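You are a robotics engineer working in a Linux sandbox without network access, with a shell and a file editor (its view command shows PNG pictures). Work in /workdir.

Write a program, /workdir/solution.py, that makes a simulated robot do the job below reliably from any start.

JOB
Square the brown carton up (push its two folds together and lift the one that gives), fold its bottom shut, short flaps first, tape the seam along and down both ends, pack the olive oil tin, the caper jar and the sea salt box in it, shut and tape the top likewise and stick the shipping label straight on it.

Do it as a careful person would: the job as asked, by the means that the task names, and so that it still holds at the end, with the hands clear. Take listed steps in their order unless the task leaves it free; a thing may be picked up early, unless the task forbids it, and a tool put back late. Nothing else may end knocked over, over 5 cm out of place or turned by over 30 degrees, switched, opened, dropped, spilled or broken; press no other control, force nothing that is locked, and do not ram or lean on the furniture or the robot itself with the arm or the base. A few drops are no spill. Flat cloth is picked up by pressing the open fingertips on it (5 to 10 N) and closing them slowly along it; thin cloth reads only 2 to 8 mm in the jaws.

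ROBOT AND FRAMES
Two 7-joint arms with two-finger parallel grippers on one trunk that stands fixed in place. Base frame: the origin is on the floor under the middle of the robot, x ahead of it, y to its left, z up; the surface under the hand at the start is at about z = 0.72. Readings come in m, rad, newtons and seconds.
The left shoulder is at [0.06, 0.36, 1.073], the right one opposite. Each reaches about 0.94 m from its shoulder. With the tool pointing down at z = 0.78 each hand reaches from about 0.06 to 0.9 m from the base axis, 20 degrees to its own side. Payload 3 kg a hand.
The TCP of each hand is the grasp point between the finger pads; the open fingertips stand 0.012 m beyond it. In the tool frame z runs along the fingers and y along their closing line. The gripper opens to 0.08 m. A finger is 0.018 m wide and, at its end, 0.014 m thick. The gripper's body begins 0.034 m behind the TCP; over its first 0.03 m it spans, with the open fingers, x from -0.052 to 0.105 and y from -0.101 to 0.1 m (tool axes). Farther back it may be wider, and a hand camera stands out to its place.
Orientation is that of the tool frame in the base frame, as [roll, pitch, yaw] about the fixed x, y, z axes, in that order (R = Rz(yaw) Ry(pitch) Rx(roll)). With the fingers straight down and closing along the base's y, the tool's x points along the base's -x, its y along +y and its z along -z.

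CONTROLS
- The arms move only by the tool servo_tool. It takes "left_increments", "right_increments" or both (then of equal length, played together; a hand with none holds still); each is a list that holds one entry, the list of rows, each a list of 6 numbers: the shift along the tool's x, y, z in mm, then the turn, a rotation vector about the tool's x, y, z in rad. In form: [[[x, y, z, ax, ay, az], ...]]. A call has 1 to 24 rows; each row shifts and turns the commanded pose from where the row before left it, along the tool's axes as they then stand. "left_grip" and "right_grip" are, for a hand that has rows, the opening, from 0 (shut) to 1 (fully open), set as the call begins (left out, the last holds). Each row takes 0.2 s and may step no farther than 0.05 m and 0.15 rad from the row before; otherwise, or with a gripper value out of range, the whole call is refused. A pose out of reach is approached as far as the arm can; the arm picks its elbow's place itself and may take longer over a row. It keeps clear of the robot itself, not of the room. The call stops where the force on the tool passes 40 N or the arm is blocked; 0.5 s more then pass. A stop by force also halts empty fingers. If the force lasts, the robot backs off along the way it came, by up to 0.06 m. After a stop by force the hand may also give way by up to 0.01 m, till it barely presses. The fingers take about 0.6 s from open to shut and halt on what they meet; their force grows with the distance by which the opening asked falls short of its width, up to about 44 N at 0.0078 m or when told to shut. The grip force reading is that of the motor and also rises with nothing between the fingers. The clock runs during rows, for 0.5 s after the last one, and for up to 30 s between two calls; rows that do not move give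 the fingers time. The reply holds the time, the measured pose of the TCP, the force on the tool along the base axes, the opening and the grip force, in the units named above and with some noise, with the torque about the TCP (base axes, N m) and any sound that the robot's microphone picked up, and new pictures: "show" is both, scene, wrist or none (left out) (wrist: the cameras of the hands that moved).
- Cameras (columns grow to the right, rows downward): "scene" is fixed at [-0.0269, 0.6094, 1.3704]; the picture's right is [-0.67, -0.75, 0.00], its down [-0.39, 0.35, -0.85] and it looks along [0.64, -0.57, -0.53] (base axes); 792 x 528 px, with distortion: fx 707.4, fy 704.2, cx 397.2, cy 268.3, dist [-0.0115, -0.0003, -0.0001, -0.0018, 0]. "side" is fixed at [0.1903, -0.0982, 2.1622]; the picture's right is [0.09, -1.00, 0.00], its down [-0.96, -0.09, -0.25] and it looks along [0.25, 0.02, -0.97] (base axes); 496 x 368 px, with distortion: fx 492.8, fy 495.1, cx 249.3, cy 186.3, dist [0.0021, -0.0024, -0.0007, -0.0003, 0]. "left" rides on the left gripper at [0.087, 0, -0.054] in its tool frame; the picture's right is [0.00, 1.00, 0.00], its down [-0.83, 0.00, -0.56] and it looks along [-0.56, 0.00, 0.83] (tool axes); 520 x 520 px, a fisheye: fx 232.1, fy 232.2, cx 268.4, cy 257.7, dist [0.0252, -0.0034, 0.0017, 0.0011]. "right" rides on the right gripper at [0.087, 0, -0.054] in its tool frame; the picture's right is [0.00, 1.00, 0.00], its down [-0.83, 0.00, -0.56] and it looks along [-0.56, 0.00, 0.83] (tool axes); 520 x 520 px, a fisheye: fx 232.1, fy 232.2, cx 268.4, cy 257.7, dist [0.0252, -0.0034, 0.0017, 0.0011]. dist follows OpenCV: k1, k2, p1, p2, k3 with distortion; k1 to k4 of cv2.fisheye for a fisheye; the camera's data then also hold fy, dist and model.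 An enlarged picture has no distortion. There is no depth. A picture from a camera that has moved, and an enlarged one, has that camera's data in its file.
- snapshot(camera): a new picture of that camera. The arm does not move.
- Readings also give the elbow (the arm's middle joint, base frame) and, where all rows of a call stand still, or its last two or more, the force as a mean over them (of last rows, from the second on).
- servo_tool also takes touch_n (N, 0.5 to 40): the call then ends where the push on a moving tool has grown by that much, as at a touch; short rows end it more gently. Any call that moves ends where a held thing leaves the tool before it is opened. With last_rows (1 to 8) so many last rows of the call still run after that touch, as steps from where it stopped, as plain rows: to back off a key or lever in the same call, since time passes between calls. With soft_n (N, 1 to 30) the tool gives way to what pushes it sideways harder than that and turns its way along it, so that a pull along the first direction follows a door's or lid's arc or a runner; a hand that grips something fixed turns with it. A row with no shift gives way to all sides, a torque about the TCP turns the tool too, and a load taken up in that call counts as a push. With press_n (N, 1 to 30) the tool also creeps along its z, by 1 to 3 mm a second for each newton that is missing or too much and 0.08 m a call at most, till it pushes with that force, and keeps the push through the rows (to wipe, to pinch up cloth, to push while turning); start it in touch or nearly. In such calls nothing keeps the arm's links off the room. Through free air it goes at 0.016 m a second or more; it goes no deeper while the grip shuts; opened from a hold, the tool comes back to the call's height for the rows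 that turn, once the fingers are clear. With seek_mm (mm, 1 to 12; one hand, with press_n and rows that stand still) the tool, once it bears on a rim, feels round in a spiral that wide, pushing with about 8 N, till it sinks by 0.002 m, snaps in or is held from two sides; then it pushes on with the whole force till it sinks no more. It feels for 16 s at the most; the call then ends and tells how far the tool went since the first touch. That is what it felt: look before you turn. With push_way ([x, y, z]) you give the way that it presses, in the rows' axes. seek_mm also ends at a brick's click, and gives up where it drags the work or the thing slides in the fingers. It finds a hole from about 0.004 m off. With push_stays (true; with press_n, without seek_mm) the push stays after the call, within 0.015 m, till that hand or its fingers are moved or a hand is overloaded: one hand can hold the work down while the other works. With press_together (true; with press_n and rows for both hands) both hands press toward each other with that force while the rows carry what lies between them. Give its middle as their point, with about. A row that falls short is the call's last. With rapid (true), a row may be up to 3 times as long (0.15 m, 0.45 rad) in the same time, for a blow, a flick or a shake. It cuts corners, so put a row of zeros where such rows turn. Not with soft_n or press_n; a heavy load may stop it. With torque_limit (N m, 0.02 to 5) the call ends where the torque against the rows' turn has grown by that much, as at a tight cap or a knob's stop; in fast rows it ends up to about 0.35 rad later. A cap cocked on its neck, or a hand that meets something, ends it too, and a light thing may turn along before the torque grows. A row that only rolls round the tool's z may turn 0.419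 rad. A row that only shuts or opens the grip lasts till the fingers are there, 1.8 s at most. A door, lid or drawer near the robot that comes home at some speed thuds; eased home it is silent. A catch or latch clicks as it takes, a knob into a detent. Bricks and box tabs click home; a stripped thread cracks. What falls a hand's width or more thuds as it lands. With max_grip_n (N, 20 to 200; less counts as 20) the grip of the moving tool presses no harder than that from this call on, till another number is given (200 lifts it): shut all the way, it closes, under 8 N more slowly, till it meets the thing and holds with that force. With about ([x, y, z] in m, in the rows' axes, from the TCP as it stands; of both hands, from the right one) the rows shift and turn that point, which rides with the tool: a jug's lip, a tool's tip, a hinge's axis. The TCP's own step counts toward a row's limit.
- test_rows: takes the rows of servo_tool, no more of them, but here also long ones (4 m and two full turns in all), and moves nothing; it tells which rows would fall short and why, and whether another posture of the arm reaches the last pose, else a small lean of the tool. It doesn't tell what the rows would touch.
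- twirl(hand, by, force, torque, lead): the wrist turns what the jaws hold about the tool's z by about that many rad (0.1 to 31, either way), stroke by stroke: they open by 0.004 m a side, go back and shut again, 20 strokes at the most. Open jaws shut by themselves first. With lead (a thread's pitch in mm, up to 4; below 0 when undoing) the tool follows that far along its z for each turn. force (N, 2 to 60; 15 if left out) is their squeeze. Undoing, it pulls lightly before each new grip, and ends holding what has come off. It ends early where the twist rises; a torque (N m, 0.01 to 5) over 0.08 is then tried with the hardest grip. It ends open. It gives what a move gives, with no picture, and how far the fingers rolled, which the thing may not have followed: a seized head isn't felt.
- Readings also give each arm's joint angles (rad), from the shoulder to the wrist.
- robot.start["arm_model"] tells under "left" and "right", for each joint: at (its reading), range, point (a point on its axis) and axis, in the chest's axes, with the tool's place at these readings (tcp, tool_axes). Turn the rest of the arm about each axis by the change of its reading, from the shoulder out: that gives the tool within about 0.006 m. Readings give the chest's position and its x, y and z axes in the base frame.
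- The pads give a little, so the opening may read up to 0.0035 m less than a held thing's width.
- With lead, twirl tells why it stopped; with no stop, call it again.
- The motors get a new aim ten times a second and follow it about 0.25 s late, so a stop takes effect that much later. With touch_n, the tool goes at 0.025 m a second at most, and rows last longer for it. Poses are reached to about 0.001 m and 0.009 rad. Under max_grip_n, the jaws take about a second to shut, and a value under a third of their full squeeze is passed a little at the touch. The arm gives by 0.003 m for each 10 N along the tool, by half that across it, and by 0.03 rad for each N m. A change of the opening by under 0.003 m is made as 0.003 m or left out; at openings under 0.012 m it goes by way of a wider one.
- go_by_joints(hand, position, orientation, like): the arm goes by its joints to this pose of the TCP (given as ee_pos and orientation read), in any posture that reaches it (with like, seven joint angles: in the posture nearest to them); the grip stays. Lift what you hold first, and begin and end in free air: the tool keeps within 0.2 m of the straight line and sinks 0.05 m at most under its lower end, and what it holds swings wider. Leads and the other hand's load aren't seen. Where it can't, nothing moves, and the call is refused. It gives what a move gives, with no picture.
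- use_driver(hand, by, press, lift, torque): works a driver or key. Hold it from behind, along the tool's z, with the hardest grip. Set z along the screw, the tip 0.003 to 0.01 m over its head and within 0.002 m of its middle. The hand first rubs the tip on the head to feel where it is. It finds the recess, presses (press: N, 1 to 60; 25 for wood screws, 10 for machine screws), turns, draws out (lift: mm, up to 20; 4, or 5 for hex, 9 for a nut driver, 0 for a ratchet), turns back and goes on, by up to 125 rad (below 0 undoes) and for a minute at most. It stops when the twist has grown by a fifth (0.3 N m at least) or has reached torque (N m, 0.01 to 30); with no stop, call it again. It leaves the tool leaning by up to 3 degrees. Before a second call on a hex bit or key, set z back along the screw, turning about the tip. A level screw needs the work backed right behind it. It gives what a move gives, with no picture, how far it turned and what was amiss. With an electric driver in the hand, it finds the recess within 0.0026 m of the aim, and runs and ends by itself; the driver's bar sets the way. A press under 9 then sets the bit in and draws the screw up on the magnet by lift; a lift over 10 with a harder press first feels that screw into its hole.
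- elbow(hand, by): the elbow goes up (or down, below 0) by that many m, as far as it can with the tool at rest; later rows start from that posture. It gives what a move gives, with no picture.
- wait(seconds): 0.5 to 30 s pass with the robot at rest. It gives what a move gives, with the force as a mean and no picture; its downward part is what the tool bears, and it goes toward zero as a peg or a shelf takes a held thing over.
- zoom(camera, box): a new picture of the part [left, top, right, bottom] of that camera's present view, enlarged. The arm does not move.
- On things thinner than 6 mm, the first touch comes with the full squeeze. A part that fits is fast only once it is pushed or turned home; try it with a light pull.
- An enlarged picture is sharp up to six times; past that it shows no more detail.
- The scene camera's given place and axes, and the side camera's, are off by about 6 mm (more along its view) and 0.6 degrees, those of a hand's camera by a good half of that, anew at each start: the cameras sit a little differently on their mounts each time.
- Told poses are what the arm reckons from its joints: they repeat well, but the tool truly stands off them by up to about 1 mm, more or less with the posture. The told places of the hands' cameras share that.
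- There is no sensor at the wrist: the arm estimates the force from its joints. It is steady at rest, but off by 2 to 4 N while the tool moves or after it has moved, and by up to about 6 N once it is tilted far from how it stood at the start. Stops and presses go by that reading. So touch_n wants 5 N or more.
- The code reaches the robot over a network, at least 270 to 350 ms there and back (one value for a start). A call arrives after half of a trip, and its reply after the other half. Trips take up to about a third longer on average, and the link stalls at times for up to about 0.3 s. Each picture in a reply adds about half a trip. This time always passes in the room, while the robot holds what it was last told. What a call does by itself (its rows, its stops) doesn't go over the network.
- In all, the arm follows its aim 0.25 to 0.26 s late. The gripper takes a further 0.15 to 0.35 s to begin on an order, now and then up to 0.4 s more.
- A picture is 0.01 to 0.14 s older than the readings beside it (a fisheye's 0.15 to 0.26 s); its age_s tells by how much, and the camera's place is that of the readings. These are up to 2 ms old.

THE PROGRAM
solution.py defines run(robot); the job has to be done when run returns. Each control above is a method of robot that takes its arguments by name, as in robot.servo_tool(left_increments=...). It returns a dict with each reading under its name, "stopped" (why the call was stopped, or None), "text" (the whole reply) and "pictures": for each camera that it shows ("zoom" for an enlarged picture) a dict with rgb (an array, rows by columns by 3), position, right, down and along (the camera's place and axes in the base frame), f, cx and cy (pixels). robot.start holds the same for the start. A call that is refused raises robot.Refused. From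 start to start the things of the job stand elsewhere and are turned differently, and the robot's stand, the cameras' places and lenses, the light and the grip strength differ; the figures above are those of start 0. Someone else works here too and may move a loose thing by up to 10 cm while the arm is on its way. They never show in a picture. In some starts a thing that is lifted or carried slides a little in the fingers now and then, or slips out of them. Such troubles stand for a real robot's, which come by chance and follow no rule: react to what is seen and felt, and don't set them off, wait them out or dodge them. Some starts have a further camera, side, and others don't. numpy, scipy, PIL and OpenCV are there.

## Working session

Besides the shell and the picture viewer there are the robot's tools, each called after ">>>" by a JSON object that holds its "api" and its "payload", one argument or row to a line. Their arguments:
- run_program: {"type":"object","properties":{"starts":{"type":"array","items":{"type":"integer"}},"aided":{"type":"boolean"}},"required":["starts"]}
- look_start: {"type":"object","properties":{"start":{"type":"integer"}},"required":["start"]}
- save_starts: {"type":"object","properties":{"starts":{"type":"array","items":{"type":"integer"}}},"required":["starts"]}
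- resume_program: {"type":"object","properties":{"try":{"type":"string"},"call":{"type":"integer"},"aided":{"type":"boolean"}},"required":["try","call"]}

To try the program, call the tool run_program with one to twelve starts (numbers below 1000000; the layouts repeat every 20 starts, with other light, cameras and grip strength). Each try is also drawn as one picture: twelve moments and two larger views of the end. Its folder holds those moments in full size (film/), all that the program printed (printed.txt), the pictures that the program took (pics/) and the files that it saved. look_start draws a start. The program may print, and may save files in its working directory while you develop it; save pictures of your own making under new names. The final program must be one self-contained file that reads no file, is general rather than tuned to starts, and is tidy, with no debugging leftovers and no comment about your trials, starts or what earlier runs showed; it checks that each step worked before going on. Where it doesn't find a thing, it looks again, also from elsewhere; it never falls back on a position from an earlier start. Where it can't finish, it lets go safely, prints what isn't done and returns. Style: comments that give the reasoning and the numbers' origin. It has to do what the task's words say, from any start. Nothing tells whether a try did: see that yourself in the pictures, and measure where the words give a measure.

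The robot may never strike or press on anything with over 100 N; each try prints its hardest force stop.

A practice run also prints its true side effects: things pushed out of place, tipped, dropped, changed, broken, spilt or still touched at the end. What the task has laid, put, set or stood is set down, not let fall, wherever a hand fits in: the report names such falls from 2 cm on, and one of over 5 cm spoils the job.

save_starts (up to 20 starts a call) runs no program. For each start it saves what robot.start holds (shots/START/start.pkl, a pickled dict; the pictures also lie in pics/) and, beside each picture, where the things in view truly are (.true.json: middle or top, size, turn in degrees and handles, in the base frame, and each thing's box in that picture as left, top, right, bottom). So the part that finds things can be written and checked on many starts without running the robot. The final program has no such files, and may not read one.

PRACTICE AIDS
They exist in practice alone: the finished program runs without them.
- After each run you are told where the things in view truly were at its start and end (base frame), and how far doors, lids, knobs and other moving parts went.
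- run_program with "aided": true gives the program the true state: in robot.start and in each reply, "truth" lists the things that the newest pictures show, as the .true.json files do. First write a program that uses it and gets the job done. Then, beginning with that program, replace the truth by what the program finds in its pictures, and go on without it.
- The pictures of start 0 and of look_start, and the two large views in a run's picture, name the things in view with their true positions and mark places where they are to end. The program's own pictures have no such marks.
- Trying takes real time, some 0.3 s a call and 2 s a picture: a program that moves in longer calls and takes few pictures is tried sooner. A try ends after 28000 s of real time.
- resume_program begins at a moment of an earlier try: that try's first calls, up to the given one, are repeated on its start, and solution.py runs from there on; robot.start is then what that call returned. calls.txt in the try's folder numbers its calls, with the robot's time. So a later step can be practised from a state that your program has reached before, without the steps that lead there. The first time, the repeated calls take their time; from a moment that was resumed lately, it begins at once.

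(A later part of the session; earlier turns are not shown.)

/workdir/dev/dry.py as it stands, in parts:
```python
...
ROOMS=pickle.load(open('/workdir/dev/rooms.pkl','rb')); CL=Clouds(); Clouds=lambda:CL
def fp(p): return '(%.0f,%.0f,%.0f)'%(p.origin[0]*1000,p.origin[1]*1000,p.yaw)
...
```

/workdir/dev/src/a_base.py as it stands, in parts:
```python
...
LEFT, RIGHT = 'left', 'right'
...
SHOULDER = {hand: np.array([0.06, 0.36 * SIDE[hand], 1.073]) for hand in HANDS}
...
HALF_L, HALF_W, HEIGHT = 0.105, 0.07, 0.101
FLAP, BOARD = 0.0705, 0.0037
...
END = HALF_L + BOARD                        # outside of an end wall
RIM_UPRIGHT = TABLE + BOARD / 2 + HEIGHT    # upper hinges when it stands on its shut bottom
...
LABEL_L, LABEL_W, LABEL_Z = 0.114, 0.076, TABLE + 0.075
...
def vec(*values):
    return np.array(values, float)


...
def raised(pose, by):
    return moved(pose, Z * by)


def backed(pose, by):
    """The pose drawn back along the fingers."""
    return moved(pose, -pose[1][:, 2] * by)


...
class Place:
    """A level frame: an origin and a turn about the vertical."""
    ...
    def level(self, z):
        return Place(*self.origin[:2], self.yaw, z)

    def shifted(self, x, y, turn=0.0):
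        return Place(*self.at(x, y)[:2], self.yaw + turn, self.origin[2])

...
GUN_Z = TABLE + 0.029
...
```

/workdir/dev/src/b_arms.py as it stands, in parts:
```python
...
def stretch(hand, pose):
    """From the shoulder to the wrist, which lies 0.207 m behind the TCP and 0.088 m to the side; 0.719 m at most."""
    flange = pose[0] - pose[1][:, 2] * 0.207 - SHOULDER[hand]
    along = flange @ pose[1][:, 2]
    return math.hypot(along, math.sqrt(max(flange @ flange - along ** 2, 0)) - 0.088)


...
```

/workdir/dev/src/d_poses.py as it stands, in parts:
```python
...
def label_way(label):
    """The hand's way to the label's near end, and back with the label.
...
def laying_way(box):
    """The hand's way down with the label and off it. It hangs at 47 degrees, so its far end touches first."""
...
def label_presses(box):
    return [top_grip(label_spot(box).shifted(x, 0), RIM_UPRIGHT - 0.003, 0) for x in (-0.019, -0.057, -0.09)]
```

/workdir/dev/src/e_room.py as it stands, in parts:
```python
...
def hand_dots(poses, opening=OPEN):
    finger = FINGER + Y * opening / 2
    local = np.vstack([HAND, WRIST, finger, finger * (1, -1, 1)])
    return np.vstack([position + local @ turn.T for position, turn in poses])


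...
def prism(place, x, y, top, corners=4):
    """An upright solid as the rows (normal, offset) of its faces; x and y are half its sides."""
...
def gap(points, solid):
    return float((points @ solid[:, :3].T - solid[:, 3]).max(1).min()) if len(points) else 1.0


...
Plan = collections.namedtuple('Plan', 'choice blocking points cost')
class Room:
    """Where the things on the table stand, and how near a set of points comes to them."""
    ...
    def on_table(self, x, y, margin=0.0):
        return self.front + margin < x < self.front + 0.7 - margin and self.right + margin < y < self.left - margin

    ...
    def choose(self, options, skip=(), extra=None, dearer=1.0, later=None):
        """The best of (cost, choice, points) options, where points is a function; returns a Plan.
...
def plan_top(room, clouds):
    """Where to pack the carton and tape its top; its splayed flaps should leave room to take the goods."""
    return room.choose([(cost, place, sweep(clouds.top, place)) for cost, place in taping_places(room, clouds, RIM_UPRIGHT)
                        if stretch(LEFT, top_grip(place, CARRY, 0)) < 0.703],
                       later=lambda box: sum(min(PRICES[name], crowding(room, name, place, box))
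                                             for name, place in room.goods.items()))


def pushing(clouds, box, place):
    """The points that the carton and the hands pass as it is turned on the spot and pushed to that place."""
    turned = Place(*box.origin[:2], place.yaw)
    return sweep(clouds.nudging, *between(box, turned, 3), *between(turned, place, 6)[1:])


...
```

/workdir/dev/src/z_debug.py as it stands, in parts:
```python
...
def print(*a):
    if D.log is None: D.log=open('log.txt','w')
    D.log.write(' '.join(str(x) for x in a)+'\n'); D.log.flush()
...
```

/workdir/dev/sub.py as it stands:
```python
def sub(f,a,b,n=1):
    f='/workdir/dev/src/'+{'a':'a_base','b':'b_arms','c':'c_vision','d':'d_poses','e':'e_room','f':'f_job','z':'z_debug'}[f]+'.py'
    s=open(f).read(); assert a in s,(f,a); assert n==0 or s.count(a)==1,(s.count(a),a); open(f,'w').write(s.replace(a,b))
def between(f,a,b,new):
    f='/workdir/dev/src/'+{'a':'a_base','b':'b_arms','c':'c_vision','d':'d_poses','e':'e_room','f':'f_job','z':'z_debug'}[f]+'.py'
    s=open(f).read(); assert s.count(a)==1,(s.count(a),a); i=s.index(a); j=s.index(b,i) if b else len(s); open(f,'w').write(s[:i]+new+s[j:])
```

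```bash
cd /workdir/dev; cat > w4.py <<'EOF'
from sub import *
between('e','def plan_labelling(','# How each good is taken','''def labelling_room(box):
    """How far the left arm is from its full stretch, and its wrist from the right shoulder, while it labels the carton there."""
    poses = [*sum(laying_way(box), []), *(raised(pose, 0.04) for pose in label_presses(box))]
    return min(min(0.71 - stretch(LEFT, pose), math.dist(backed(pose, 0.207)[0][:2], SHOULDER[RIGHT][:2]) - 0.17) for pose in poses)


def plan_labelling(room, clouds, box):
    """Where to push the shut carton so that the left hand gets past it to the label, and reaches its top."""
    fetching = hand_dots(sum(label_way(room.label), []), 0.04)
    options = []
    for yaw, aside in itertools.product(box.yaw + vec(0, -15, 15, -30, -45, -60), np.arange(-0.3, 0.301, 0.01)):
        place = Place(*box.origin[:2], yaw, RIM_UPRIGHT).shifted(0, aside)
        spare = min(gap(fetching, prism(place, END, HALF_W + BOARD, RIM_UPRIGHT + BOARD)), labelling_room(place))
        if spare > 0.012 and room.on_table(*place.origin[:2], 0.06):
            way = abs(aside) + abs(yaw - box.yaw) * 0.003
            if way < 0.001:
                return Plan(box, [], None, 0)
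            overhang = max(room.front + END - place.origin[0], 0)
            options.append((way / 0.08 + max(0.03 - spare, 0) / 0.01 + overhang / 0.03, place, pushing(clouds, box, place)))
    return room.choose(options)


''')
EOF
python w4.py; cat > d4.py <<'EOF'
from dry import *
for i in range(20):
    r=ROOMS[i]; room=Room(*r['edges']); room.gun=Place(*r['gun'],GUN_Z); room.label=Place(*r['label'],LABEL_Z); room.leaflet=r['leaflet']
    room.goods={n:Place(*p) for n,p in r['goods'].items()}
    box=plan_top(room,CL).choice.level(RIM_UPRIGHT); room.goods={}
    t=time.time(); p=plan_labelling(room,CL,box)
    poses = [*sum(laying_way(box), []), *(raised(pose, 0.04) for pose in label_presses(box))]
    print(i,fp(box),'label',fp(room.label),'front %.0f'%(room.front*1000),'stretch %.3f sh %.3f'%(max(stretch(LEFT,q) for q in poses),min(math.dist(backed(q, 0.207)[0][:2], SHOULDER[RIGHT][:2]) for q in poses)),'->',p.choice and fp(p.choice),'%.1f'%p.cost,p.choice and '%.3f'%labelling_room(p.choice),'%.1fs'%(time.time()-t))
EOF
python d4.py
```

```text
0 (460,-133,42) label (782,56,1) front 350 stretch 0.562 sh 0.254 -> (460,-133,42) 0.0 0.084 0.0s
1 (445,-193,43) label (708,-47,13) front 344 stretch 0.617 sh 0.219 -> (497,-290,28) 2.0 0.042 0.5s
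2 (482,-177,38) label (742,72,3) front 390 stretch 0.593 sh 0.254 -> (482,-177,38) 0.0 0.084 0.0s
3 (449,-203,42) label (726,-119,-8) front 344 stretch 0.624 sh 0.219 -> (466,-281,12) 2.2 0.042 0.5s
4 (437,-133,46) label (702,75,21) front 294 stretch 0.568 sh 0.235 -> (516,-210,46) 1.6 0.044 0.5s
5 (454,-189,42) label (741,-47,-0) front 344 stretch 0.611 sh 0.227 -> (486,-251,27) 1.6 0.063 0.5s
6 (452,-138,43) label (713,-36,-20) front 350 stretch 0.568 sh 0.244 -> (452,-138,43) 0.0 0.074 0.0s
7 (493,-284,31) label (712,-50,-23) front 302 stretch 0.672 sh 0.240 -> (493,-284,31) 0.0 0.038 0.0s
8 (420,-144,48) label (654,-9,-18) front 244 stretch 0.583 sh 0.217 -> (420,-144,48) 0.0 0.047 0.0s
9 (483,-285,32) label (695,-146,-0) front 300 stretch 0.676 sh 0.232 -> (484,-295,2) 2.4 0.027 0.5s
10 (395,-107,52) label (605,-17,5) front 244 stretch 0.557 sh 0.215 -> (407,-196,8) 2.9 0.052 0.5s
11 (493,-284,31) label (714,-53,-11) front 296 stretch 0.672 sh 0.240 -> (493,-284,31) 0.0 0.038 0.0s
12 (464,-185,40) label (610,17,-7) front 250 stretch 0.605 sh 0.236 -> (464,-185,40) 0.0 0.066 0.0s
13 (437,-133,46) label (700,-35,12) front 340 stretch 0.568 sh 0.235 -> (472,-259,16) 2.7 0.052 0.5s
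14 (499,-222,34) label (672,-10,13) front 250 stretch 0.626 sh 0.255 -> (502,-231,19) 0.7 0.080 0.5s
15 (491,-199,36) label (755,-163,20) front 404 stretch 0.609 sh 0.255 -> (529,38,-9) 4.7 0.208 0.5s
16 (475,-298,33) label (665,-85,-20) front 300 stretch 0.687 sh 0.225 -> (475,-298,33) 0.0 0.023 0.0s
17 (474,-287,34) label (745,-69,5) front 302 stretch 0.680 sh 0.224 -> (474,-287,34) 0.0 0.030 0.0s
18 (483,-239,35) label (647,-32,-5) front 248 stretch 0.642 sh 0.238 -> (483,-239,35) 0.0 0.068 0.0s
19 (487,-188,37) label (762,-113,-17) front 398 stretch 0.601 sh 0.255 -> (520,-271,22) 1.7 0.041 0.5s
```

```bash
cd /workdir/dev; time python dry.py "[1]" 2>&1 | cut -c1-220
```

```text
1:square:1852 r limit 18/1:1 8/1:3 7/1:5 n=3 j4 [ 0.  -0.1 -0.1  3.   0.1  0.2 -1.5]
1:square:1853 r limit 18/1:0 8/1:3 7/1:4 n=3 j4 [-0.  -0.2 -0.1  3.  -0.1  0.3 -1.4]
1:square:1855 r limit 18/1:0 8/1:0 7/1:4 17/1:5 n=4 j4 [ 0.  -0.4 -0.3  3.  -0.2  0.5 -1.4]
1:views_round:1584 r limit 8/1:6 n=1 j4 [ 0.2 -0.7  0.   3.   0.   0.8 -1.1]
1:hover:1661 r limit 18/1:2 10/1:5 n=2 j4 [ 0.1 -0.1 -0.1  3.   0.5  0.3 -1.8]
1:slide_flat:1825 gap 15/1:9 n=1 cheek/cheek
1:slide_flat:1827 gap 15/1:9 n=1 cheek/cheek
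1:slide_flat:1828 gap 15/1:5 n=1 cheek/cheek
1:slide_flat:1829 gap 15/1:5 n=1 cheek/cheek
1:views_round:1584 gap 15/1:9 n=1 cheek/cheek
1:square:1846 r limit 18/1:6 n=1 j4 [ 0.2 -0.  -0.1  3.   0.7  0.2 -2. ]
3:fold_bottom_short:1978 r limit 10/1:6 n=1 j4 [-0.1 -0.5  0.1  3.   0.8  0.7 -0.4]
3:fold_bottom_short:1979 r limit 10/1:6 n=1 j4 [-0.1 -0.5  0.1  3.   0.8  0.7 -0.4]
9:take:1727 l limit 8/1:5 n=1 j4 [ 0.9 -0.8 -0.3  3.  -0.2  1.   0.2]
13:fold_top_short:2043 gap 16/1:9 n=1 cheek/sh
13:fold_top_short:2044 gap 16/1:8 18/1:12 n=2 cheek/sh
13:fold_top_short:2045 gap 16/1:8 n=1 cheek/sh
14:seek:1598 jgap 14/1:-5 18/1:0 10/1:5 7/1:5 n=4 hand/hand
real	4m39.583s
user	8m58.316s
sys	0m1.675s
```

```bash
cd /workdir; dev/B; cat dev/G
```

```text
#!/usr/bin/env python3
"""G run [starts..] [-s stage] : condensed logs (only troubles and unusual lines)"""
import sys,glob,re
a=sys.argv[1:]; run=a[0]; ks=a[1:]
for d in sorted(glob.glob(f'/workdir/runs/{int(run):03d}_*'),key=lambda d:int(d.split('start')[1])):
    if ks and d.split('start')[1] not in ks: continue
    print('==',d[14:]); stage=''; seen=set()
    for l in open(d+'/log.txt'):
        l=l.rstrip()
        if l.startswith('['): stage=l.split(']')[0]+'] '+l.split()[-2]; continue
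        if re.match(r'\s+(#\d+ see|hover|find_|plan_|cal |refit)',l):
            m=re.search(r'hover.* a([\d.]+)',l)
            if not (m and float(m.group(1))<0.45) and 'None' not in l: continue
        if re.search(r'heard: (rip|snap|,| )*$',l) or 'test_' in l: continue
        key=re.sub(r'[-\d.#]+','',l)
        if key in seen and 'tape (' not in l and 'moved' not in l: continue
        seen.add(key)
        if stage: print(stage); stage=''
        print(l[:200])
```

>>> {"api": "run_program", "payload": {
  "starts": [100,103,104,107,108,109,110,111,112,114,115,116],
  "aided": true
}}

```text
start 100: the program ran to its end; ended at 1256 s after 532 calls; force stops 0; side effects: olive oil tin was let fall 2 cm into its place; picture: runs/079_start100/film.png
truly, at the start (base frame, m): brown carton middle [0.5, -0.024, 0.722], turned -61.0 degrees; olive oil tin middle [0.42, 0.186, 0.74], turned -87.0 degrees; brown carton inside top [0.461, -0.046, 0.793], turned -61.0 degrees; caper jar middle [0.762, 0.175, 0.753], turned -163.0 degrees; sea salt box middle [0.631, 0.162, 0.74], turned 100.0 degrees; shipping label middle [0.782, 0.058, 0.795], turned -89.0 degrees; brown carton back wall middle [0.568, -0.146, 0.731], turned to 178.0 degrees (shut 90.0, open 0.0); brown carton back top flap middle [0.643, -0.104, 0.731], turned to 0.0 degrees (shut 90.0, open 0.0); brown carton right wall middle [0.585, -0.177, 0.724], turned to 2.0 degrees (shut 90.0, open 0.0); brown carton right top flap middle [0.657, -0.137, 0.724], turned to -0.0 degrees (shut 90.0, open 0.0); brown carton back bottom flap middle [0.493, -0.189, 0.731], turned to 0.0 degrees (shut 90.0, open 0.0); brown carton right bottom flap middle [0.513, -0.217, 0.724],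 turned to -0.0 degrees (shut 90.0, open 0.0); brown carton front top flap middle [0.575, 0.018, 0.722], turned to 0.0 degrees (shut 90.0, open 0.0); brown carton left wall middle [0.482, 0.006, 0.728], turned to 2.0 degrees (shut 90.0, open 0.0); brown carton left top flap middle [0.554, 0.047, 0.728], turned to 0.0 degrees (shut 90.0, open 0.0); red tape gun middle [0.555, -0.354, 0.749], turned 11.0 degrees
truly, at the end (base frame, m): brown carton middle [0.397, -0.097, 0.772], turned 45.0 degrees; olive oil tin middle [0.462, -0.129, 0.746], turned -135.0 degrees; brown carton inside top [0.448, -0.148, 0.728], turned 45.0 degrees; caper jar middle [0.399, -0.198, 0.76], turned 167.0 degrees; sea salt box middle [0.451, -0.142, 0.786], turned 46.0 degrees; shipping label middle [0.423, -0.122, 0.825], turned -45.0 degrees; brown carton front top flap middle [0.422, -0.122, 0.823], turned to 90.3 degrees (shut 90.0, open 0.0); brown carton back top flap middle [0.475, -0.172, 0.823], turned to 90.3 degrees (shut 90.0, open 0.0); brown carton right top flap middle [0.499, -0.097, 0.819], turned to 89.9 degrees (shut 90.0, open 0.0); brown carton left top flap middle [0.398, -0.197, 0.819], turned to 89.9 degrees (shut 90.0, open 0.0); brown carton back wall middle [0.5, -0.197, 0.772], turned to 90.9 degrees (shut 90.0, open 0.0); brown carton right wall middle [0.524, -0.071, 0.772], turned to 89.1 degrees (shut 90.0, open 0.0); brown carton left wall middle [0.373, -0.223, 0.772], turned to 89.1 degrees (shut 90.0, open 0.0); red tape gun middle [0.554, -0.351, 0.749], turned 12.0 degrees; brown carton front bottom flap middle [0.422, -0.122, 0.722], turned to 90.0 degrees (shut 90.0, open 0.0); brown carton back bottom flap middle [0.475, -0.172, 0.722], turned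 to 90.0 degrees (shut 90.0, open 0.0)
truly, parts that move: brown carton back wall turns from 90 (shut) to 0 (open) degrees: 178 at the start, 81.5 to 178 on the way, 90.9 at the end; brown carton back top flap turns from 90 (shut) to 0 (open) degrees: 0 at the start, -138.7 to 90.3 on the way, 90.3 at the end; brown carton right wall turns from 90 (shut) to 0 (open) degrees: 2 at the start, 2 to 98.6 on the way, 89.1 at the end; brown carton right top flap turns from 90 (shut) to 0 (open) degrees: -0 at the start, -3.9 to 95.2 on the way, 89.9 at the end; brown carton back bottom flap turns from 90 (shut) to 0 (open) degrees: 0 at the start, -1.4 to 90.4 on the way, 90 at the end; brown carton right bottom flap turns from 90 (shut) to 0 (open) degrees: -0 at the start, -0.1 to 141.8 on the way, 89.7 at the end; brown carton front top flap turns from 90 (shut) to 0 (open) degrees: 0 at the start, -143.4 to 90.3 on the way, 90.3 at the end; brown carton left wall turns from 90 (shut) to 0 (open) degrees: 2 at the start, 2 to 98.6 on the way, 89.1 at the end

start 103: the program ran to its end; ended at 1466 s after 611 calls; force stops 0; side effects: none; picture: runs/079_start103/film.png
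truly, at the start (base frame, m): brown carton middle [0.481, -0.206, 0.722], turned -63.0 degrees; olive oil tin middle [0.469, 0.108, 0.74], turned 25.0 degrees; brown carton inside top [0.442, -0.226, 0.793], turned -63.0 degrees; caper jar middle [0.479, -0.016, 0.753], turned 133.0 degrees; sea salt box middle [0.794, 0.011, 0.74], turned -42.0 degrees; shipping label middle [0.729, -0.117, 0.795], turned -98.0 degrees; brown carton front bottom flap middle [0.405, -0.245, 0.722], turned to 0.0 degrees (shut 90.0, open 0.0); brown carton left bottom flap middle [0.392, -0.212, 0.728], turned to 0.0 degrees (shut 90.0, open 0.0); brown carton back bottom flap middle [0.468, -0.37, 0.731], turned to 0.0 degrees (shut 90.0, open 0.0); brown carton left wall middle [0.465, -0.174, 0.728], turned to 2.0 degrees (shut 90.0, open 0.0); brown carton back wall middle [0.545, -0.33, 0.731], turned to 178.0 degrees (shut 90.0, open 0.0); brown carton front top flap middle [0.558, -0.166, 0.722], turned to 0.0 degrees (shut 90.0, open 0.0); brown carton left top flap middle [0.539, -0.137, 0.728], turned to 0.0 degrees (shut 90.0, open 0.0); brown carton back top flap middle [0.622, -0.291, 0.731], turned to 0.0 degrees (shut 90.0, open 0.0); green lid middle [0.513, 0.215, 0.732], turned -90.0 degrees; blue lid middle [0.598, 0.215, 0.732], turned -90.0 degrees
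truly, at the end (base frame, m): brown carton middle [0.462, -0.213, 0.772], turned 10.0 degrees; caper jar middle [0.406, -0.298, 0.76], turned 66.0 degrees; sea salt box middle [0.48, -0.279, 0.786], turned -171.0 degrees; shipping label middle [0.469, -0.248, 0.825], turned -79.0 degrees; brown carton back top flap middle [0.483, -0.319, 0.823], turned to 90.2 degrees (shut 90.0, open 0.0); brown carton front top flap middle [0.468, -0.248, 0.823], turned to 90.2 degrees (shut 90.0, open 0.0); brown carton right top flap middle [0.545, -0.271, 0.819], turned to 89.9 degrees (shut 90.0, open 0.0); brown carton left top flap middle [0.405, -0.296, 0.819], turned to 89.9 degrees (shut 90.0, open 0.0); brown carton back wall middle [0.489, -0.354, 0.772], turned to 90.8 degrees (shut 90.0, open 0.0); brown carton right wall middle [0.581, -0.264, 0.772], turned to 89.2 degrees (shut 90.0, open 0.0); brown carton left wall middle [0.37, -0.303, 0.772], turned to 89.2 degrees (shut 90.0, open 0.0); red tape gun middle [0.591, -0.511, 0.749], turned 19.0 degrees; brown carton back bottom flap middle [0.483, -0.319, 0.722], turned to 90.0 degrees (shut 90.0, open 0.0); brown carton front bottom flap middle [0.468, -0.248, 0.722], turned to 90.0 degrees (shut 90.0, open 0.0); brown carton left bottom flap middle [0.405, -0.296, 0.725], turned to 89.7 degrees (shut 90.0, open 0.0)
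truly, parts that move: brown carton front bottom flap turns from 90 (shut) to 0 (open) degrees: 0 at the start, -0.6 to 90.3 on the way, 90 at the end; brown carton left bottom flap turns from 90 (shut) to 0 (open) degrees: 0 at the start, 0 to 136 on the way, 89.7 at the end; brown carton back bottom flap turns from 90 (shut) to 0 (open) degrees: 0 at the start, -1.3 to 90.3 on the way, 90 at the end; brown carton left wall turns from 90 (shut) to 0 (open) degrees: 2 at the start, 2 to 99.2 on the way, 89.2 at the end; brown carton back wall turns from 90 (shut) to 0 (open) degrees: 178 at the start, 80.8 to 178 on the way, 90.8 at the end; brown carton front top flap turns from 90 (shut) to 0 (open) degrees: 0 at the start, -143.1 to 90.3 on the way, 90.2 at the end; brown carton left top flap turns from 90 (shut) to 0 (open) degrees: 0 at the start, -2.1 to 107.4 on the way, 89.9 at the end; brown carton back top flap turns from 90 (shut) to 0 (open) degrees: 0 at the start, -139.9 to 90.4 on the way, 90.2 at the end

start 104: the program ran to its end; ended at 579 s after 266 calls; force stops 0; side effects: none; picture: runs/079_start104/film.png
truly, at the start (base frame, m): brown carton middle [0.552, -0.033, 0.722], turned -95.0 degrees; olive oil tin middle [0.421, 0.143, 0.74], turned -178.0 degrees; brown carton inside top [0.508, -0.029, 0.793], turned -95.0 degrees; caper jar middle [0.358, 0.236, 0.753], turned 135.0 degrees; sea salt box middle [0.583, 0.157, 0.74], turned -43.0 degrees; shipping label middle [0.704, 0.077, 0.795], turned -69.0 degrees; brown carton back top flap middle [0.626, -0.18, 0.731], turned to 0.0 degrees (shut 90.0, open 0.0); brown carton back wall middle [0.54, -0.173, 0.731], turned to 178.0 degrees (shut 90.0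, open 0.0); green lid middle [0.463, 0.365, 0.732], turned -90.0 degrees; red tape gun middle [0.594, -0.363, 0.749], turned 6.0 degrees; black lid middle [0.378, 0.365, 0.732], turned -90.0 degrees; oregano pot middle [0.463, 0.44, 0.743], turned -90.0 degrees; pepper pot middle [0.378, 0.44, 0.743], turned -90.0 degrees; blue lid middle [0.548, 0.365, 0.732], turned -90.0 degrees; brown carton back bottom flap middle [0.454, -0.165, 0.731], turned to 0.0 degrees (shut 90.0, open 0.0); carton leaflet middle [0.885, -0.221, 0.853], turned -90.0 degrees
truly, at the end (base frame, m): brown carton middle [0.388, -0.08, 0.841], turned -137.0 degrees; olive oil tin middle [0.421, 0.143, 0.74], turned -178.0 degrees; brown carton inside top [0.437, -0.133, 0.886], turned -137.0 degrees; caper jar middle [0.358, 0.236, 0.753], turned 135.0 degrees; sea salt box middle [0.583, 0.157, 0.74], turned -43.0 degrees; shipping label middle [0.704, 0.077, 0.795], turned -69.0 degrees; brown carton right bottom flap middle [0.384, -0.184, 0.888], turned to 90.0 degrees (shut 90.0, open 0.0); brown carton front bottom flap middle [0.413, -0.106, 0.892], turned to 90.3 degrees (shut 90.0, open 0.0); brown carton back bottom flap middle [0.458, -0.163, 0.892], turned to 90.3 degrees (shut 90.0, open 0.0); brown carton left bottom flap middle [0.487, -0.085, 0.888], turned to 90.0 degrees (shut 90.0, open 0.0); brown carton right wall middle [0.357, -0.207, 0.841], turned to 87.7 degrees (shut 90.0, open 0.0); brown carton back wall middle [0.482, -0.189, 0.841], turned to 92.3 degrees (shut 90.0, open 0.0); brown carton left wall middle [0.514, -0.062, 0.841], turned to 87.7 degrees (shut 90.0, open 0.0); brown carton right top flap middle [0.357, -0.207, 0.759], turned to -0.0 degrees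 (shut 90.0, open 0.0); brown carton back top flap middle [0.482, -0.189, 0.755], turned to -0.3 degrees (shut 90.0, open 0.0); brown carton front top flap middle [0.389, -0.081, 0.755], turned to 1.9 degrees (shut 90.0, open 0.0)
truly, parts that move: brown carton back top flap turns from 90 (shut) to 0 (open) degrees: 0 at the start, -1.8 to 1.7 on the way, -0.3 at the end; brown carton back wall turns from 90 (shut) to 0 (open) degrees: 178 at the start, 82 to 178 on the way, 92.3 at the end; brown carton back bottom flap turns from 90 (shut) to 0 (open) degrees: 0 at the start, -1.4 to 90.4 on the way, 90.3 at the end; brown carton left bottom flap turns from 90 (shut) to 0 (open) degrees: 0 at the start, 0 to 137.8 on the way, 90 at the end; brown carton front bottom flap turns from 90 (shut) to 0 (open) degrees: 0 at the start, -0.5 to 90.4 on the way, 90.3 at the end; brown carton left wall turns from 90 (shut) to 0 (open) degrees: 2 at the start, 2 to 98 on the way, 87.7 at the end; brown carton left top flap turns from 90 (shut) to 0 (open) degrees: 0 at the start, 0 to 0 on the way, 0 at the end; brown carton front top flap turns from 90 (shut) to 0 (open) degrees: 0 at the start, 0 to 4.4 on the way, 1.9 at the end

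start 107: the program ran to its end; ended at 1077 s after 433 calls; force stops 0; side effects: olive oil tin was let fall 2 cm into its place; picture: runs/079_start107/film.png
truly, at the start (base frame, m): brown carton middle [0.423, -0.159, 0.722], turned -95.0 degrees; olive oil tin middle [0.4, 0.052, 0.74], turned -157.0 degrees; brown carton inside top [0.378, -0.156, 0.793], turned -95.0 degrees; caper jar middle [0.593, -0.019, 0.753], turned -117.0 degrees; sea salt box middle [0.637, 0.078, 0.74], turned -107.0 degrees; shipping label middle [0.715, -0.052, 0.795], turned -113.0 degrees; brown carton back top flap middle [0.498, -0.306, 0.731], turned to 0.0 degrees (shut 90.0, open 0.0); brown carton right top flap middle [0.491, -0.34, 0.724], turned to -0.0 degrees (shut 90.0, open 0.0); brown carton back wall middle [0.412, -0.299, 0.731], turned to 178.0 degrees (shut 90.0, open 0.0); brown carton right wall middle [0.409, -0.334, 0.724], turned to 2.0 degrees (shut 90.0, open 0.0); oil cruet middle [0.633, 0.29, 0.767], turned -90.0 degrees; red tape gun middle [0.491, -0.521, 0.749], turned 9.0 degrees; brown carton front top flap middle [0.509, -0.166, 0.722], turned to 0.0 degrees (shut 90.0, open 0.0); yellow stopper middle [0.633, 0.215, 0.733], turned -90.0 degrees; brown carton left top flap middle [0.508, -0.131, 0.728], turned to 0.0 degrees (shut 90.0, open 0.0); salt pot middle [0.548, 0.29, 0.743], turned -90.0 degrees
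truly, at the end (base frame, m): brown carton middle [0.45, -0.229, 0.772], turned 33.0 degrees; olive oil tin middle [0.509, -0.274, 0.746], turned -148.0 degrees; brown carton inside top [0.49, -0.289, 0.728], turned 33.0 degrees; caper jar middle [0.432, -0.325, 0.76], turned 170.0 degrees; sea salt box middle [0.493, -0.284, 0.785], turned 33.0 degrees; shipping label middle [0.471, -0.259, 0.825], turned -56.0 degrees; brown carton front top flap middle [0.47, -0.259, 0.823], turned to 90.2 degrees (shut 90.0, open 0.0); brown carton back top flap middle [0.511, -0.318, 0.823], turned to 90.2 degrees (shut 90.0, open 0.0); brown carton left top flap middle [0.431, -0.327, 0.819], turned to 89.9 degrees (shut 90.0, open 0.0); brown carton right top flap middle [0.55, -0.249, 0.819], turned to 89.9 degrees (shut 90.0, open 0.0); brown carton back wall middle [0.531, -0.348, 0.772], turned to 90.9 degrees (shut 90.0, open 0.0); brown carton left wall middle [0.402, -0.347, 0.772], turned to 89.1 degrees (shut 90.0, open 0.0); brown carton right wall middle [0.58, -0.23, 0.772], turned to 89.1 degrees (shut 90.0, open 0.0); red tape gun middle [0.492, -0.515, 0.749], turned 11.0 degrees; brown carton front bottom flap middle [0.47, -0.259, 0.722], turned to 90.0 degrees (shut 90.0, open 0.0); brown carton back bottom flap middle [0.511, -0.318, 0.722], turned to 90.0 degrees (shut 90.0, open 0.0)
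truly, parts that move: brown carton back top flap turns from 90 (shut) to 0 (open) degrees: 0 at the start, -137 to 90.4 on the way, 90.2 at the end; brown carton right top flap turns from 90 (shut) to 0 (open) degrees: -0 at the start, -3.9 to 96.3 on the way, 89.9 at the end; brown carton back wall turns from 90 (shut) to 0 (open) degrees: 178 at the start, 81.6 to 178 on the way, 90.9 at the end; brown carton right wall turns from 90 (shut) to 0 (open) degrees: 2 at the start, 2 to 98.4 on the way, 89.1 at the end; brown carton front top flap turns from 90 (shut) to 0 (open) degrees: 0 at the start, -143.3 to 90.3 on the way, 90.2 at the end; brown carton left top flap turns from 90 (shut) to 0 (open) degrees: 0 at the start, -1 to 107.2 on the way, 89.9 at the end; brown carton back bottom flap turns from 90 (shut) to 0 (open) degrees: 0 at the start, -1.3 to 90.4 on the way, 90 at the end; brown carton right bottom flap turns from 90 (shut) to 0 (open) degrees: -0 at the start, -0 to 146 on the way, 89.7 at the end

start 108: the program ran to its end; ended at 1332 s after 557 calls; force stops 0; side effects: none; picture: runs/079_start108/film.png
truly, at the start (base frame, m): brown carton middle [0.481, -0.05, 0.722], turned -98.0 degrees; olive oil tin middle [0.334, 0.145, 0.74], turned -129.0 degrees; brown carton inside top [0.437, -0.044, 0.793], turned -98.0 degrees; caper jar middle [0.472, 0.142, 0.753], turned -36.0 degrees; sea salt box middle [0.615, 0.115, 0.74], turned 12.0 degrees; shipping label middle [0.656, -0.008, 0.795], turned -108.0 degrees; blue lid middle [0.498, 0.265, 0.732], turned -90.0 degrees; green lid middle [0.413, 0.265, 0.732], turned -90.0 degrees; yellow stopper middle [0.583, 0.265, 0.733], turned -90.0 degrees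; salt pot middle [0.498, 0.34, 0.743], turned -90.0 degrees; oil cruet middle [0.583, 0.34, 0.767], turned -90.0 degrees; oregano pot middle [0.413, 0.34, 0.743], turned -90.0 degrees; black lid middle [0.328, 0.265, 0.732], turned -90.0 degrees; pepper pot middle [0.328, 0.34, 0.743], turned -90.0 degrees; brown carton back top flap middle [0.547, -0.2, 0.731], turned to 0.0 degrees (shut 90.0, open 0.0); brown carton right top flap middle [0.538, -0.235, 0.724], turned to -0.0 degrees (shut 90.0, open 0.0)
truly, at the end (base frame, m): brown carton middle [0.427, -0.129, 0.772], turned 51.0 degrees; olive oil tin middle [0.501, -0.149, 0.747], turned 50.0 degrees; brown carton inside top [0.483, -0.175, 0.728], turned 51.0 degrees; caper jar middle [0.439, -0.231, 0.76], turned -63.0 degrees; sea salt box middle [0.482, -0.168, 0.785], turned 51.0 degrees; shipping label middle [0.457, -0.152, 0.825], turned -39.0 degrees; brown carton front top flap middle [0.455, -0.152, 0.823], turned to 90.2 degrees (shut 90.0, open 0.0); brown carton back top flap middle [0.512, -0.196, 0.823], turned to 90.2 degrees (shut 90.0, open 0.0); brown carton right top flap middle [0.529, -0.119, 0.819], turned to 89.9 degrees (shut 90.0, open 0.0); brown carton left top flap middle [0.439, -0.229, 0.819], turned to 89.9 degrees (shut 90.0, open 0.0); brown carton back wall middle [0.54, -0.218, 0.772], turned to 90.9 degrees (shut 90.0, open 0.0); brown carton right wall middle [0.551, -0.091, 0.772], turned to 89.1 degrees (shut 90.0, open 0.0); brown carton left wall middle [0.416, -0.257, 0.772], turned to 89.1 degrees (shut 90.0, open 0.0); red tape gun middle [0.467, -0.404, 0.749], turned 32.0 degrees; carton leaflet middle [0.779, -0.334, 0.853], turned -97.0 degrees; brown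 carton front bottom flap middle [0.455, -0.152, 0.722], turned to 90.0 degrees (shut 90.0, open 0.0)
truly, parts that move: brown carton back top flap turns from 90 (shut) to 0 (open) degrees: 0 at the start, -140.3 to 90.3 on the way, 90.2 at the end; brown carton right top flap turns from 90 (shut) to 0 (open) degrees: -0 at the start, -3.9 to 93.9 on the way, 89.9 at the end; brown carton left bottom flap turns from 90 (shut) to 0 (open) degrees: 0 at the start, 0 to 143.3 on the way, 89.7 at the end; brown carton front bottom flap turns from 90 (shut) to 0 (open) degrees: 0 at the start, -0.2 to 90.4 on the way, 90 at the end; brown carton left wall turns from 90 (shut) to 0 (open) degrees: 2 at the start, 2 to 98.1 on the way, 89.1 at the end; brown carton back bottom flap turns from 90 (shut) to 0 (open) degrees: 0 at the start, -1.5 to 90.3 on the way, 90 at the end; brown carton left top flap turns from 90 (shut) to 0 (open) degrees: 0 at the start, -3 to 105.7 on the way, 89.9 at the end; brown carton back wall turns from 90 (shut) to 0 (open) degrees: 178 at the start, 82 to 178 on the way, 90.9 at the end

start 109: the program ran to its end; ended at 1479 s after 652 calls; force stops 0; side effects: none; picture: runs/079_start109/film.png
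truly, at the start (base frame, m): brown carton middle [0.468, -0.225, 0.722], turned -90.0 degrees; olive oil tin middle [0.466, 0.073, 0.74], turned -25.0 degrees; brown carton inside top [0.423, -0.225, 0.793], turned -90.0 degrees; caper jar middle [0.403, -0.058, 0.753], turned 127.0 degrees; sea salt box middle [0.663, 0.035, 0.74], turned 92.0 degrees; shipping label middle [0.693, -0.145, 0.795], turned -90.0 degrees; brown carton back bottom flap middle [0.382, -0.365, 0.731], turned to 0.0 degrees (shut 90.0, open 0.0); brown carton back wall middle [0.468, -0.365, 0.731], turned to 178.0 degrees (shut 90.0, open 0.0); brown carton right bottom flap middle [0.385, -0.4, 0.724], turned to -0.0 degrees (shut 90.0, open 0.0); brown carton right wall middle [0.468, -0.4, 0.724], turned to 2.0 degrees (shut 90.0, open 0.0); brown carton front bottom flap middle [0.382, -0.225, 0.722], turned to 0.0 degrees (shut 90.0, open 0.0); brown carton back top flap middle [0.554, -0.365, 0.731], turned to 0.0 degrees (shut 90.0, open 0.0); brown carton left bottom flap middle [0.385, -0.19, 0.728], turned to 0.0 degrees (shut 90.0, open 0.0); brown carton left wall middle [0.468, -0.19, 0.728], turned to 2.0 degrees (shut 90.0, open 0.0); brown carton right top flap middle [0.55, -0.4, 0.724], turned to -0.0 degrees (shut 90.0, open 0.0); brown carton front top flap middle [0.554, -0.225, 0.722], turned to 0.0 degrees (shut 90.0, open 0.0)
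truly, at the end (base frame, m): brown carton middle [0.431, -0.23, 0.772], turned -2.0 degrees; olive oil tin middle [0.453, -0.298, 0.746], turned 175.0 degrees; brown carton inside top [0.429, -0.302, 0.728], turned -2.0 degrees; caper jar middle [0.36, -0.299, 0.76], turned 13.0 degrees; sea salt box middle [0.437, -0.3, 0.786], turned -3.0 degrees; shipping label middle [0.434, -0.265, 0.825], turned -92.0 degrees; brown carton back top flap middle [0.43, -0.338, 0.823], turned to 90.2 degrees (shut 90.0, open 0.0); brown carton front top flap middle [0.43, -0.266, 0.823], turned to 90.2 degrees (shut 90.0, open 0.0); brown carton right top flap middle [0.501, -0.305, 0.819], turned to 89.9 degrees (shut 90.0, open 0.0); brown carton left top flap middle [0.359, -0.3, 0.819], turned to 89.9 degrees (shut 90.0, open 0.0); brown carton back wall middle [0.428, -0.374, 0.772], turned to 90.8 degrees (shut 90.0, open 0.0); brown carton right wall middle [0.537, -0.306, 0.772], turned to 89.2 degrees (shut 90.0, open 0.0); brown carton left wall middle [0.323, -0.299, 0.772], turned to 89.2 degrees (shut 90.0, open 0.0); brown carton left bottom flap middle [0.359, -0.3, 0.725], turned to 89.7 degrees (shut 90.0, open 0.0); brown carton back bottom flap middle [0.43, -0.338, 0.722], turned to 90.0 degrees (shut 90.0, open 0.0); brown carton front bottom flap middle [0.43, -0.266, 0.722], turned to 90.0 degrees (shut 90.0, open 0.0)
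truly, parts that move: brown carton back bottom flap turns from 90 (shut) to 0 (open) degrees: 0 at the start, -1.3 to 90.3 on the way, 90 at the end; brown carton back wall turns from 90 (shut) to 0 (open) degrees: 178 at the start, 81.4 to 178 on the way, 90.8 at the end; brown carton right bottom flap turns from 90 (shut) to 0 (open) degrees: -0 at the start, -0 to 146.3 on the way, 89.7 at the end; brown carton right wall turns from 90 (shut) to 0 (open) degrees: 2 at the start, 2 to 98.6 on the way, 89.2 at the end; brown carton front bottom flap turns from 90 (shut) to 0 (open) degrees: 0 at the start, -0.3 to 90.3 on the way, 90 at the end; brown carton back top flap turns from 90 (shut) to 0 (open) degrees: 0 at the start, -135.5 to 90.3 on the way, 90.2 at the end; brown carton left bottom flap turns from 90 (shut) to 0 (open) degrees: 0 at the start, 0 to 139.3 on the way, 89.7 at the end; brown carton left wall turns from 90 (shut) to 0 (open) degrees: 2 at the start, 2 to 98.6 on the way, 89.2 at the end

start 110: the program ran to its end; ended at 1576 s after 664 calls; force stops 1, the hardest at 49 N; side effects: none; picture: runs/079_start110/film.png
truly, at the start (base frame, m): brown carton middle [0.37, -0.022, 0.722], turned -97.0 degrees; olive oil tin middle [0.323, 0.198, 0.74], turned -58.0 degrees; brown carton inside top [0.325, -0.017, 0.793], turned -97.0 degrees; caper jar middle [0.515, 0.251, 0.753], turned 34.0 degrees; sea salt box middle [0.532, 0.127, 0.74], turned 140.0 degrees; shipping label middle [0.607, -0.014, 0.795], turned -85.0 degrees; label feeder middle [0.633, -0.012, 0.757], turned -85.0 degrees; brown carton back top flap middle [0.438, -0.172, 0.731], turned to 0.0 degrees (shut 90.0, open 0.0); carton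 leaflet middle [0.819, -0.252, 0.853], turned -89.0 degrees; brown carton front top flap middle [0.455, -0.033, 0.722], turned to 0.0 degrees (shut 90.0, open 0.0); brown carton right top flap middle [0.43, -0.206, 0.724], turned to -0.0 degrees (shut 90.0, open 0.0); brown carton left top flap middle [0.456, 0.002, 0.728], turned to 0.0 degrees (shut 90.0, open 0.0); blue lid middle [0.498, 0.365, 0.732], turned -90.0 degrees; yellow stopper middle [0.583, 0.365, 0.733], turned -90.0 degrees; oil cruet middle [0.583, 0.44, 0.767], turned -90.0 degrees; green lid middle [0.413, 0.365, 0.732], turned -90.0 degrees
truly, at the end (base frame, m): brown carton middle [0.398, -0.131, 0.772], turned 9.0 degrees; olive oil tin middle [0.432, -0.199, 0.746], turned -170.0 degrees; brown carton inside top [0.409, -0.202, 0.728], turned 9.0 degrees; caper jar middle [0.339, -0.211, 0.76], turned -33.0 degrees; sea salt box middle [0.415, -0.2, 0.786], turned 9.0 degrees; shipping label middle [0.403, -0.168, 0.825], turned -81.0 degrees; brown carton front top flap middle [0.404, -0.166, 0.823], turned to 90.2 degrees (shut 90.0, open 0.0); brown carton back top flap middle [0.416, -0.237, 0.823], turned to 90.2 degrees (shut 90.0, open 0.0); brown carton left top flap middle [0.34, -0.213, 0.819], turned to 89.9 degrees (shut 90.0, open 0.0); brown carton right top flap middle [0.48, -0.191, 0.819], turned to 89.9 degrees (shut 90.0, open 0.0); brown carton back wall middle [0.422, -0.273, 0.772], turned to 90.7 degrees (shut 90.0, open 0.0); brown carton left wall middle [0.305, -0.219, 0.772], turned to 89.3 degrees (shut 90.0, open 0.0); brown carton right wall middle [0.516, -0.185, 0.772], turned to 89.3 degrees (shut 90.0, open 0.0); red tape gun middle [0.511, -0.389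, 0.749], turned 20.0 degrees; brown carton front bottom flap middle [0.404, -0.166, 0.722], turned to 90.0 degrees (shut 90.0, open 0.0); brown carton back bottom flap middle [0.416, -0.237, 0.722], turned to 90.0 degrees (shut 90.0, open 0.0)
truly, parts that move: brown carton back top flap turns from 90 (shut) to 0 (open) degrees: 0 at the start, -139.5 to 90.3 on the way, 90.2 at the end; brown carton front top flap turns from 90 (shut) to 0 (open) degrees: 0 at the start, -143.8 to 90.3 on the way, 90.2 at the end; brown carton right top flap turns from 90 (shut) to 0 (open) degrees: -0 at the start, -3.9 to 98.1 on the way, 89.9 at the end; brown carton left top flap turns from 90 (shut) to 0 (open) degrees: 0 at the start, -3.9 to 107.8 on the way, 89.9 at the end; brown carton left bottom flap turns from 90 (shut) to 0 (open) degrees: 0 at the start, 0 to 140 on the way, 89.7 at the end; brown carton front bottom flap turns from 90 (shut) to 0 (open) degrees: 0 at the start, 0 to 90.3 on the way, 90 at the end; brown carton left wall turns from 90 (shut) to 0 (open) degrees: 2 at the start, 2 to 98.7 on the way, 89.3 at the end; brown carton back bottom flap turns from 90 (shut) to 0 (open) degrees: 0 at the start, -1.4 to 90.3 on the way, 90 at the end

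start 111: the program ran to its end; ended at 1069 s after 444 calls; force stops 0; side effects: none; picture: runs/079_start111/film.png
truly, at the start (base frame, m): brown carton middle [0.539, -0.195, 0.722], turned -81.0 degrees; olive oil tin middle [0.415, 0.056, 0.74], turned 41.0 degrees; brown carton inside top [0.495, -0.202, 0.793], turned -81.0 degrees; caper jar middle [0.682, 0.094, 0.753], turned -97.0 degrees; sea salt box middle [0.558, 0.041, 0.74], turned -124.0 degrees; shipping label middle [0.715, -0.05, 0.795], turned -101.0 degrees; green lid middle [0.463, 0.215, 0.732], turned -90.0 degrees; blue lid middle [0.548, 0.215, 0.732], turned -90.0 degrees; black lid middle [0.378, 0.215, 0.732], turned -90.0 degrees; yellow stopper middle [0.633, 0.215, 0.733], turned -90.0 degrees; oregano pot middle [0.463, 0.29, 0.743], turned -90.0 degrees; salt pot middle [0.548, 0.29, 0.743], turned -90.0 degrees; brown carton front bottom flap middle [0.453, -0.208, 0.722], turned to 0.0 degrees (shut 90.0, open 0.0); brown carton back bottom flap middle [0.475, -0.347, 0.731], turned to 0.0 degrees (shut 90.0, open 0.0); brown carton left bottom flap middle [0.452, -0.173, 0.728], turned to 0.0 degrees (shut 90.0, open 0.0); pepper pot middle [0.378, 0.29, 0.743], turned -90.0 degrees
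truly, at the end (base frame, m): brown carton middle [0.448, -0.229, 0.772], turned 33.0 degrees; olive oil tin middle [0.511, -0.271, 0.747], turned 34.0 degrees; brown carton inside top [0.487, -0.289, 0.728], turned 33.0 degrees; caper jar middle [0.43, -0.33, 0.76], turned -140.0 degrees; sea salt box middle [0.493, -0.285, 0.786], turned -147.0 degrees; shipping label middle [0.473, -0.257, 0.825], turned -56.0 degrees; brown carton front top flap middle [0.467, -0.259, 0.823], turned to 90.2 degrees (shut 90.0, open 0.0); brown carton back top flap middle [0.508, -0.319, 0.823], turned to 90.2 degrees (shut 90.0, open 0.0); brown carton right top flap middle [0.548, -0.25, 0.819], turned to 89.9 degrees (shut 90.0, open 0.0); brown carton left top flap middle [0.428, -0.327, 0.819], turned to 89.9 degrees (shut 90.0, open 0.0); brown carton back wall middle [0.528, -0.348, 0.772], turned to 90.9 degrees (shut 90.0, open 0.0); brown carton right wall middle [0.577, -0.23, 0.772], turned to 89.1 degrees (shut 90.0, open 0.0); brown carton left wall middle [0.398, -0.347, 0.772], turned to 89.1 degrees (shut 90.0, open 0.0); red tape gun middle [0.555, -0.51, 0.749], turned 10.0 degrees; brown carton front bottom flap middle [0.467, -0.259, 0.722], turned to 90.0 degrees (shut 90.0, open 0.0); brown carton back bottom flap middle [0.508, -0.319, 0.722], turned to 90.0 degrees (shut 90.0, open 0.0)
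truly, parts that move: brown carton front bottom flap turns from 90 (shut) to 0 (open) degrees: 0 at the start, -0.4 to 90.4 on the way, 90 at the end; brown carton back bottom flap turns from 90 (shut) to 0 (open) degrees: 0 at the start, -1.3 to 90.3 on the way, 90 at the end; brown carton left bottom flap turns from 90 (shut) to 0 (open) degrees: 0 at the start, 0 to 146.6 on the way, 89.7 at the end; brown carton back top flap turns from 90 (shut) to 0 (open) degrees: 0 at the start, -137.3 to 90.3 on the way, 90.2 at the end; brown carton back wall turns from 90 (shut) to 0 (open) degrees: 178 at the start, 81.6 to 178 on the way, 90.9 at the end; brown carton right top flap turns from 90 (shut) to 0 (open) degrees: -0 at the start, -3.9 to 96.2 on the way, 89.9 at the end; brown carton right bottom flap turns from 90 (shut) to 0 (open) degrees: -0 at the start, -0.1 to 138.5 on the way, 89.7 at the end; brown carton front top flap turns from 90 (shut) to 0 (open) degrees: 0 at the start, -144 to 90.3 on the way, 90.2 at the end

start 112: the program ran to its end; ended at 731 s after 336 calls; force stops 0; side effects: none; picture: runs/079_start112/film.png
truly, at the start (base frame, m): brown carton middle [0.407, -0.107, 0.722], turned -105.0 degrees; olive oil tin middle [0.447, 0.099, 0.74], turned -6.0 degrees; brown carton inside top [0.364, -0.096, 0.793], turned -105.0 degrees; caper jar middle [0.635, 0.132, 0.753], turned -163.0 degrees; sea salt box middle [0.415, 0.229, 0.74], turned 17.0 degrees; shipping label middle [0.612, 0.018, 0.795], turned -97.0 degrees; yellow stopper middle [0.583, 0.315, 0.733], turned -90.0 degrees; blue lid middle [0.498, 0.315, 0.732], turned -90.0 degrees; oil cruet middle [0.583, 0.39, 0.767], turned -90.0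 degrees; label feeder middle [0.638, 0.015, 0.757], turned -97.0 degrees; green lid middle [0.413, 0.315, 0.732], turned -90.0 degrees; salt pot middle [0.498, 0.39, 0.743], turned -90.0 degrees; brown carton back top flap middle [0.454, -0.265, 0.731], turned to 0.0 degrees (shut 90.0, open 0.0); oregano pot middle [0.413, 0.39, 0.743], turned -90.0 degrees; red tape gun middle [0.52, -0.404, 0.749], turned 13.0 degrees; brown carton front top flap middle [0.491, -0.13, 0.722], turned to 0.0 degrees (shut 90.0, open 0.0)
truly, at the end (base frame, m): brown carton middle [0.328, -0.026, 0.772], turned 54.0 degrees; olive oil tin middle [0.737, 0.202, 0.74], turned 74.0 degrees; brown carton inside top [0.386, -0.068, 0.728], turned 54.0 degrees; caper jar middle [0.635, 0.132, 0.753], turned -163.0 degrees; sea salt box middle [0.415, 0.229, 0.74], turned 17.0 degrees; shipping label middle [0.612, 0.018, 0.795], turned -97.0 degrees; tray leaflet middle [0.825, 0.484, 0.853], turned -86.0 degrees; oil cruet middle [0.583, 0.39, 0.767], turned -90.0 degrees; yellow stopper middle [0.583, 0.315, 0.733], turned -90.0 degrees; label feeder middle [0.638, 0.015, 0.757], turned -97.0 degrees; red tape gun middle [0.519, -0.401, 0.749], turned 13.0 degrees
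truly, parts that move: brown carton back top flap turns from 90 (shut) to 0 (open) degrees: 0 at the start, -139.5 to 1.5 on the way, -74.5 at the end; brown carton front top flap turns from 90 (shut) to 0 (open) degrees: 0 at the start, -144.4 to 4.5 on the way, -77.2 at the end; brown carton right top flap turns from 90 (shut) to 0 (open) degrees: -0 at the start, -3.8 to 1.3 on the way, -0.5 at the end; brown carton back wall turns from 90 (shut) to 0 (open) degrees: 178 at the start, 81.5 to 178 on the way, 91.5 at the end; brown carton right wall turns from 90 (shut) to 0 (open) degrees: 2 at the start, 2 to 98.5 on the way, 88.5 at the end; brown carton back bottom flap turns from 90 (shut) to 0 (open) degrees: 0 at the start, -1.3 to 90.3 on the way, 90.2 at the end; brown carton left top flap turns from 90 (shut) to 0 (open) degrees: 0 at the start, 0 to 0 on the way, 0 at the end; brown carton right bottom flap turns from 90 (shut) to 0 (open) degrees: -0 at the start, -0 to 145.6 on the way, 89.9 at the end

start 114: the program ran to its end; ended at 1398 s after 592 calls; force stops 0; side effects: none; picture: runs/079_start114/film.png
truly, at the start (base frame, m): brown carton middle [0.484, -0.116, 0.722], turned -90.0 degrees; olive oil tin middle [0.385, 0.138, 0.74], turned -69.0 degrees; brown carton inside top [0.439, -0.116, 0.793], turned -90.0 degrees; caper jar middle [0.311, -0.002, 0.753], turned 151.0 degrees; sea salt box middle [0.618, 0.133, 0.74], turned 62.0 degrees; shipping label middle [0.669, -0.01, 0.795], turned -77.0 degrees; brown carton back wall middle [0.484, -0.256, 0.731], turned to 178.0 degrees (shut 90.0, open 0.0); yellow stopper middle [0.583, 0.265, 0.733], turned -90.0 degrees; blue lid middle [0.498,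 0.265, 0.732], turned -90.0 degrees; brown carton back top flap middle [0.571, -0.255, 0.731], turned to 0.0 degrees (shut 90.0, open 0.0); brown carton right wall middle [0.485, -0.291, 0.724], turned to 2.0 degrees (shut 90.0, open 0.0); oil cruet middle [0.583, 0.34, 0.767], turned -90.0 degrees; brown carton right top flap middle [0.567, -0.29, 0.724], turned to -0.0 degrees (shut 90.0, open 0.0); brown carton back bottom flap middle [0.398, -0.256, 0.731], turned to 0.0 degrees (shut 90.0, open 0.0); green lid middle [0.413, 0.265, 0.732], turned -90.0 degrees; salt pot middle [0.498, 0.34, 0.743], turned -90.0 degrees
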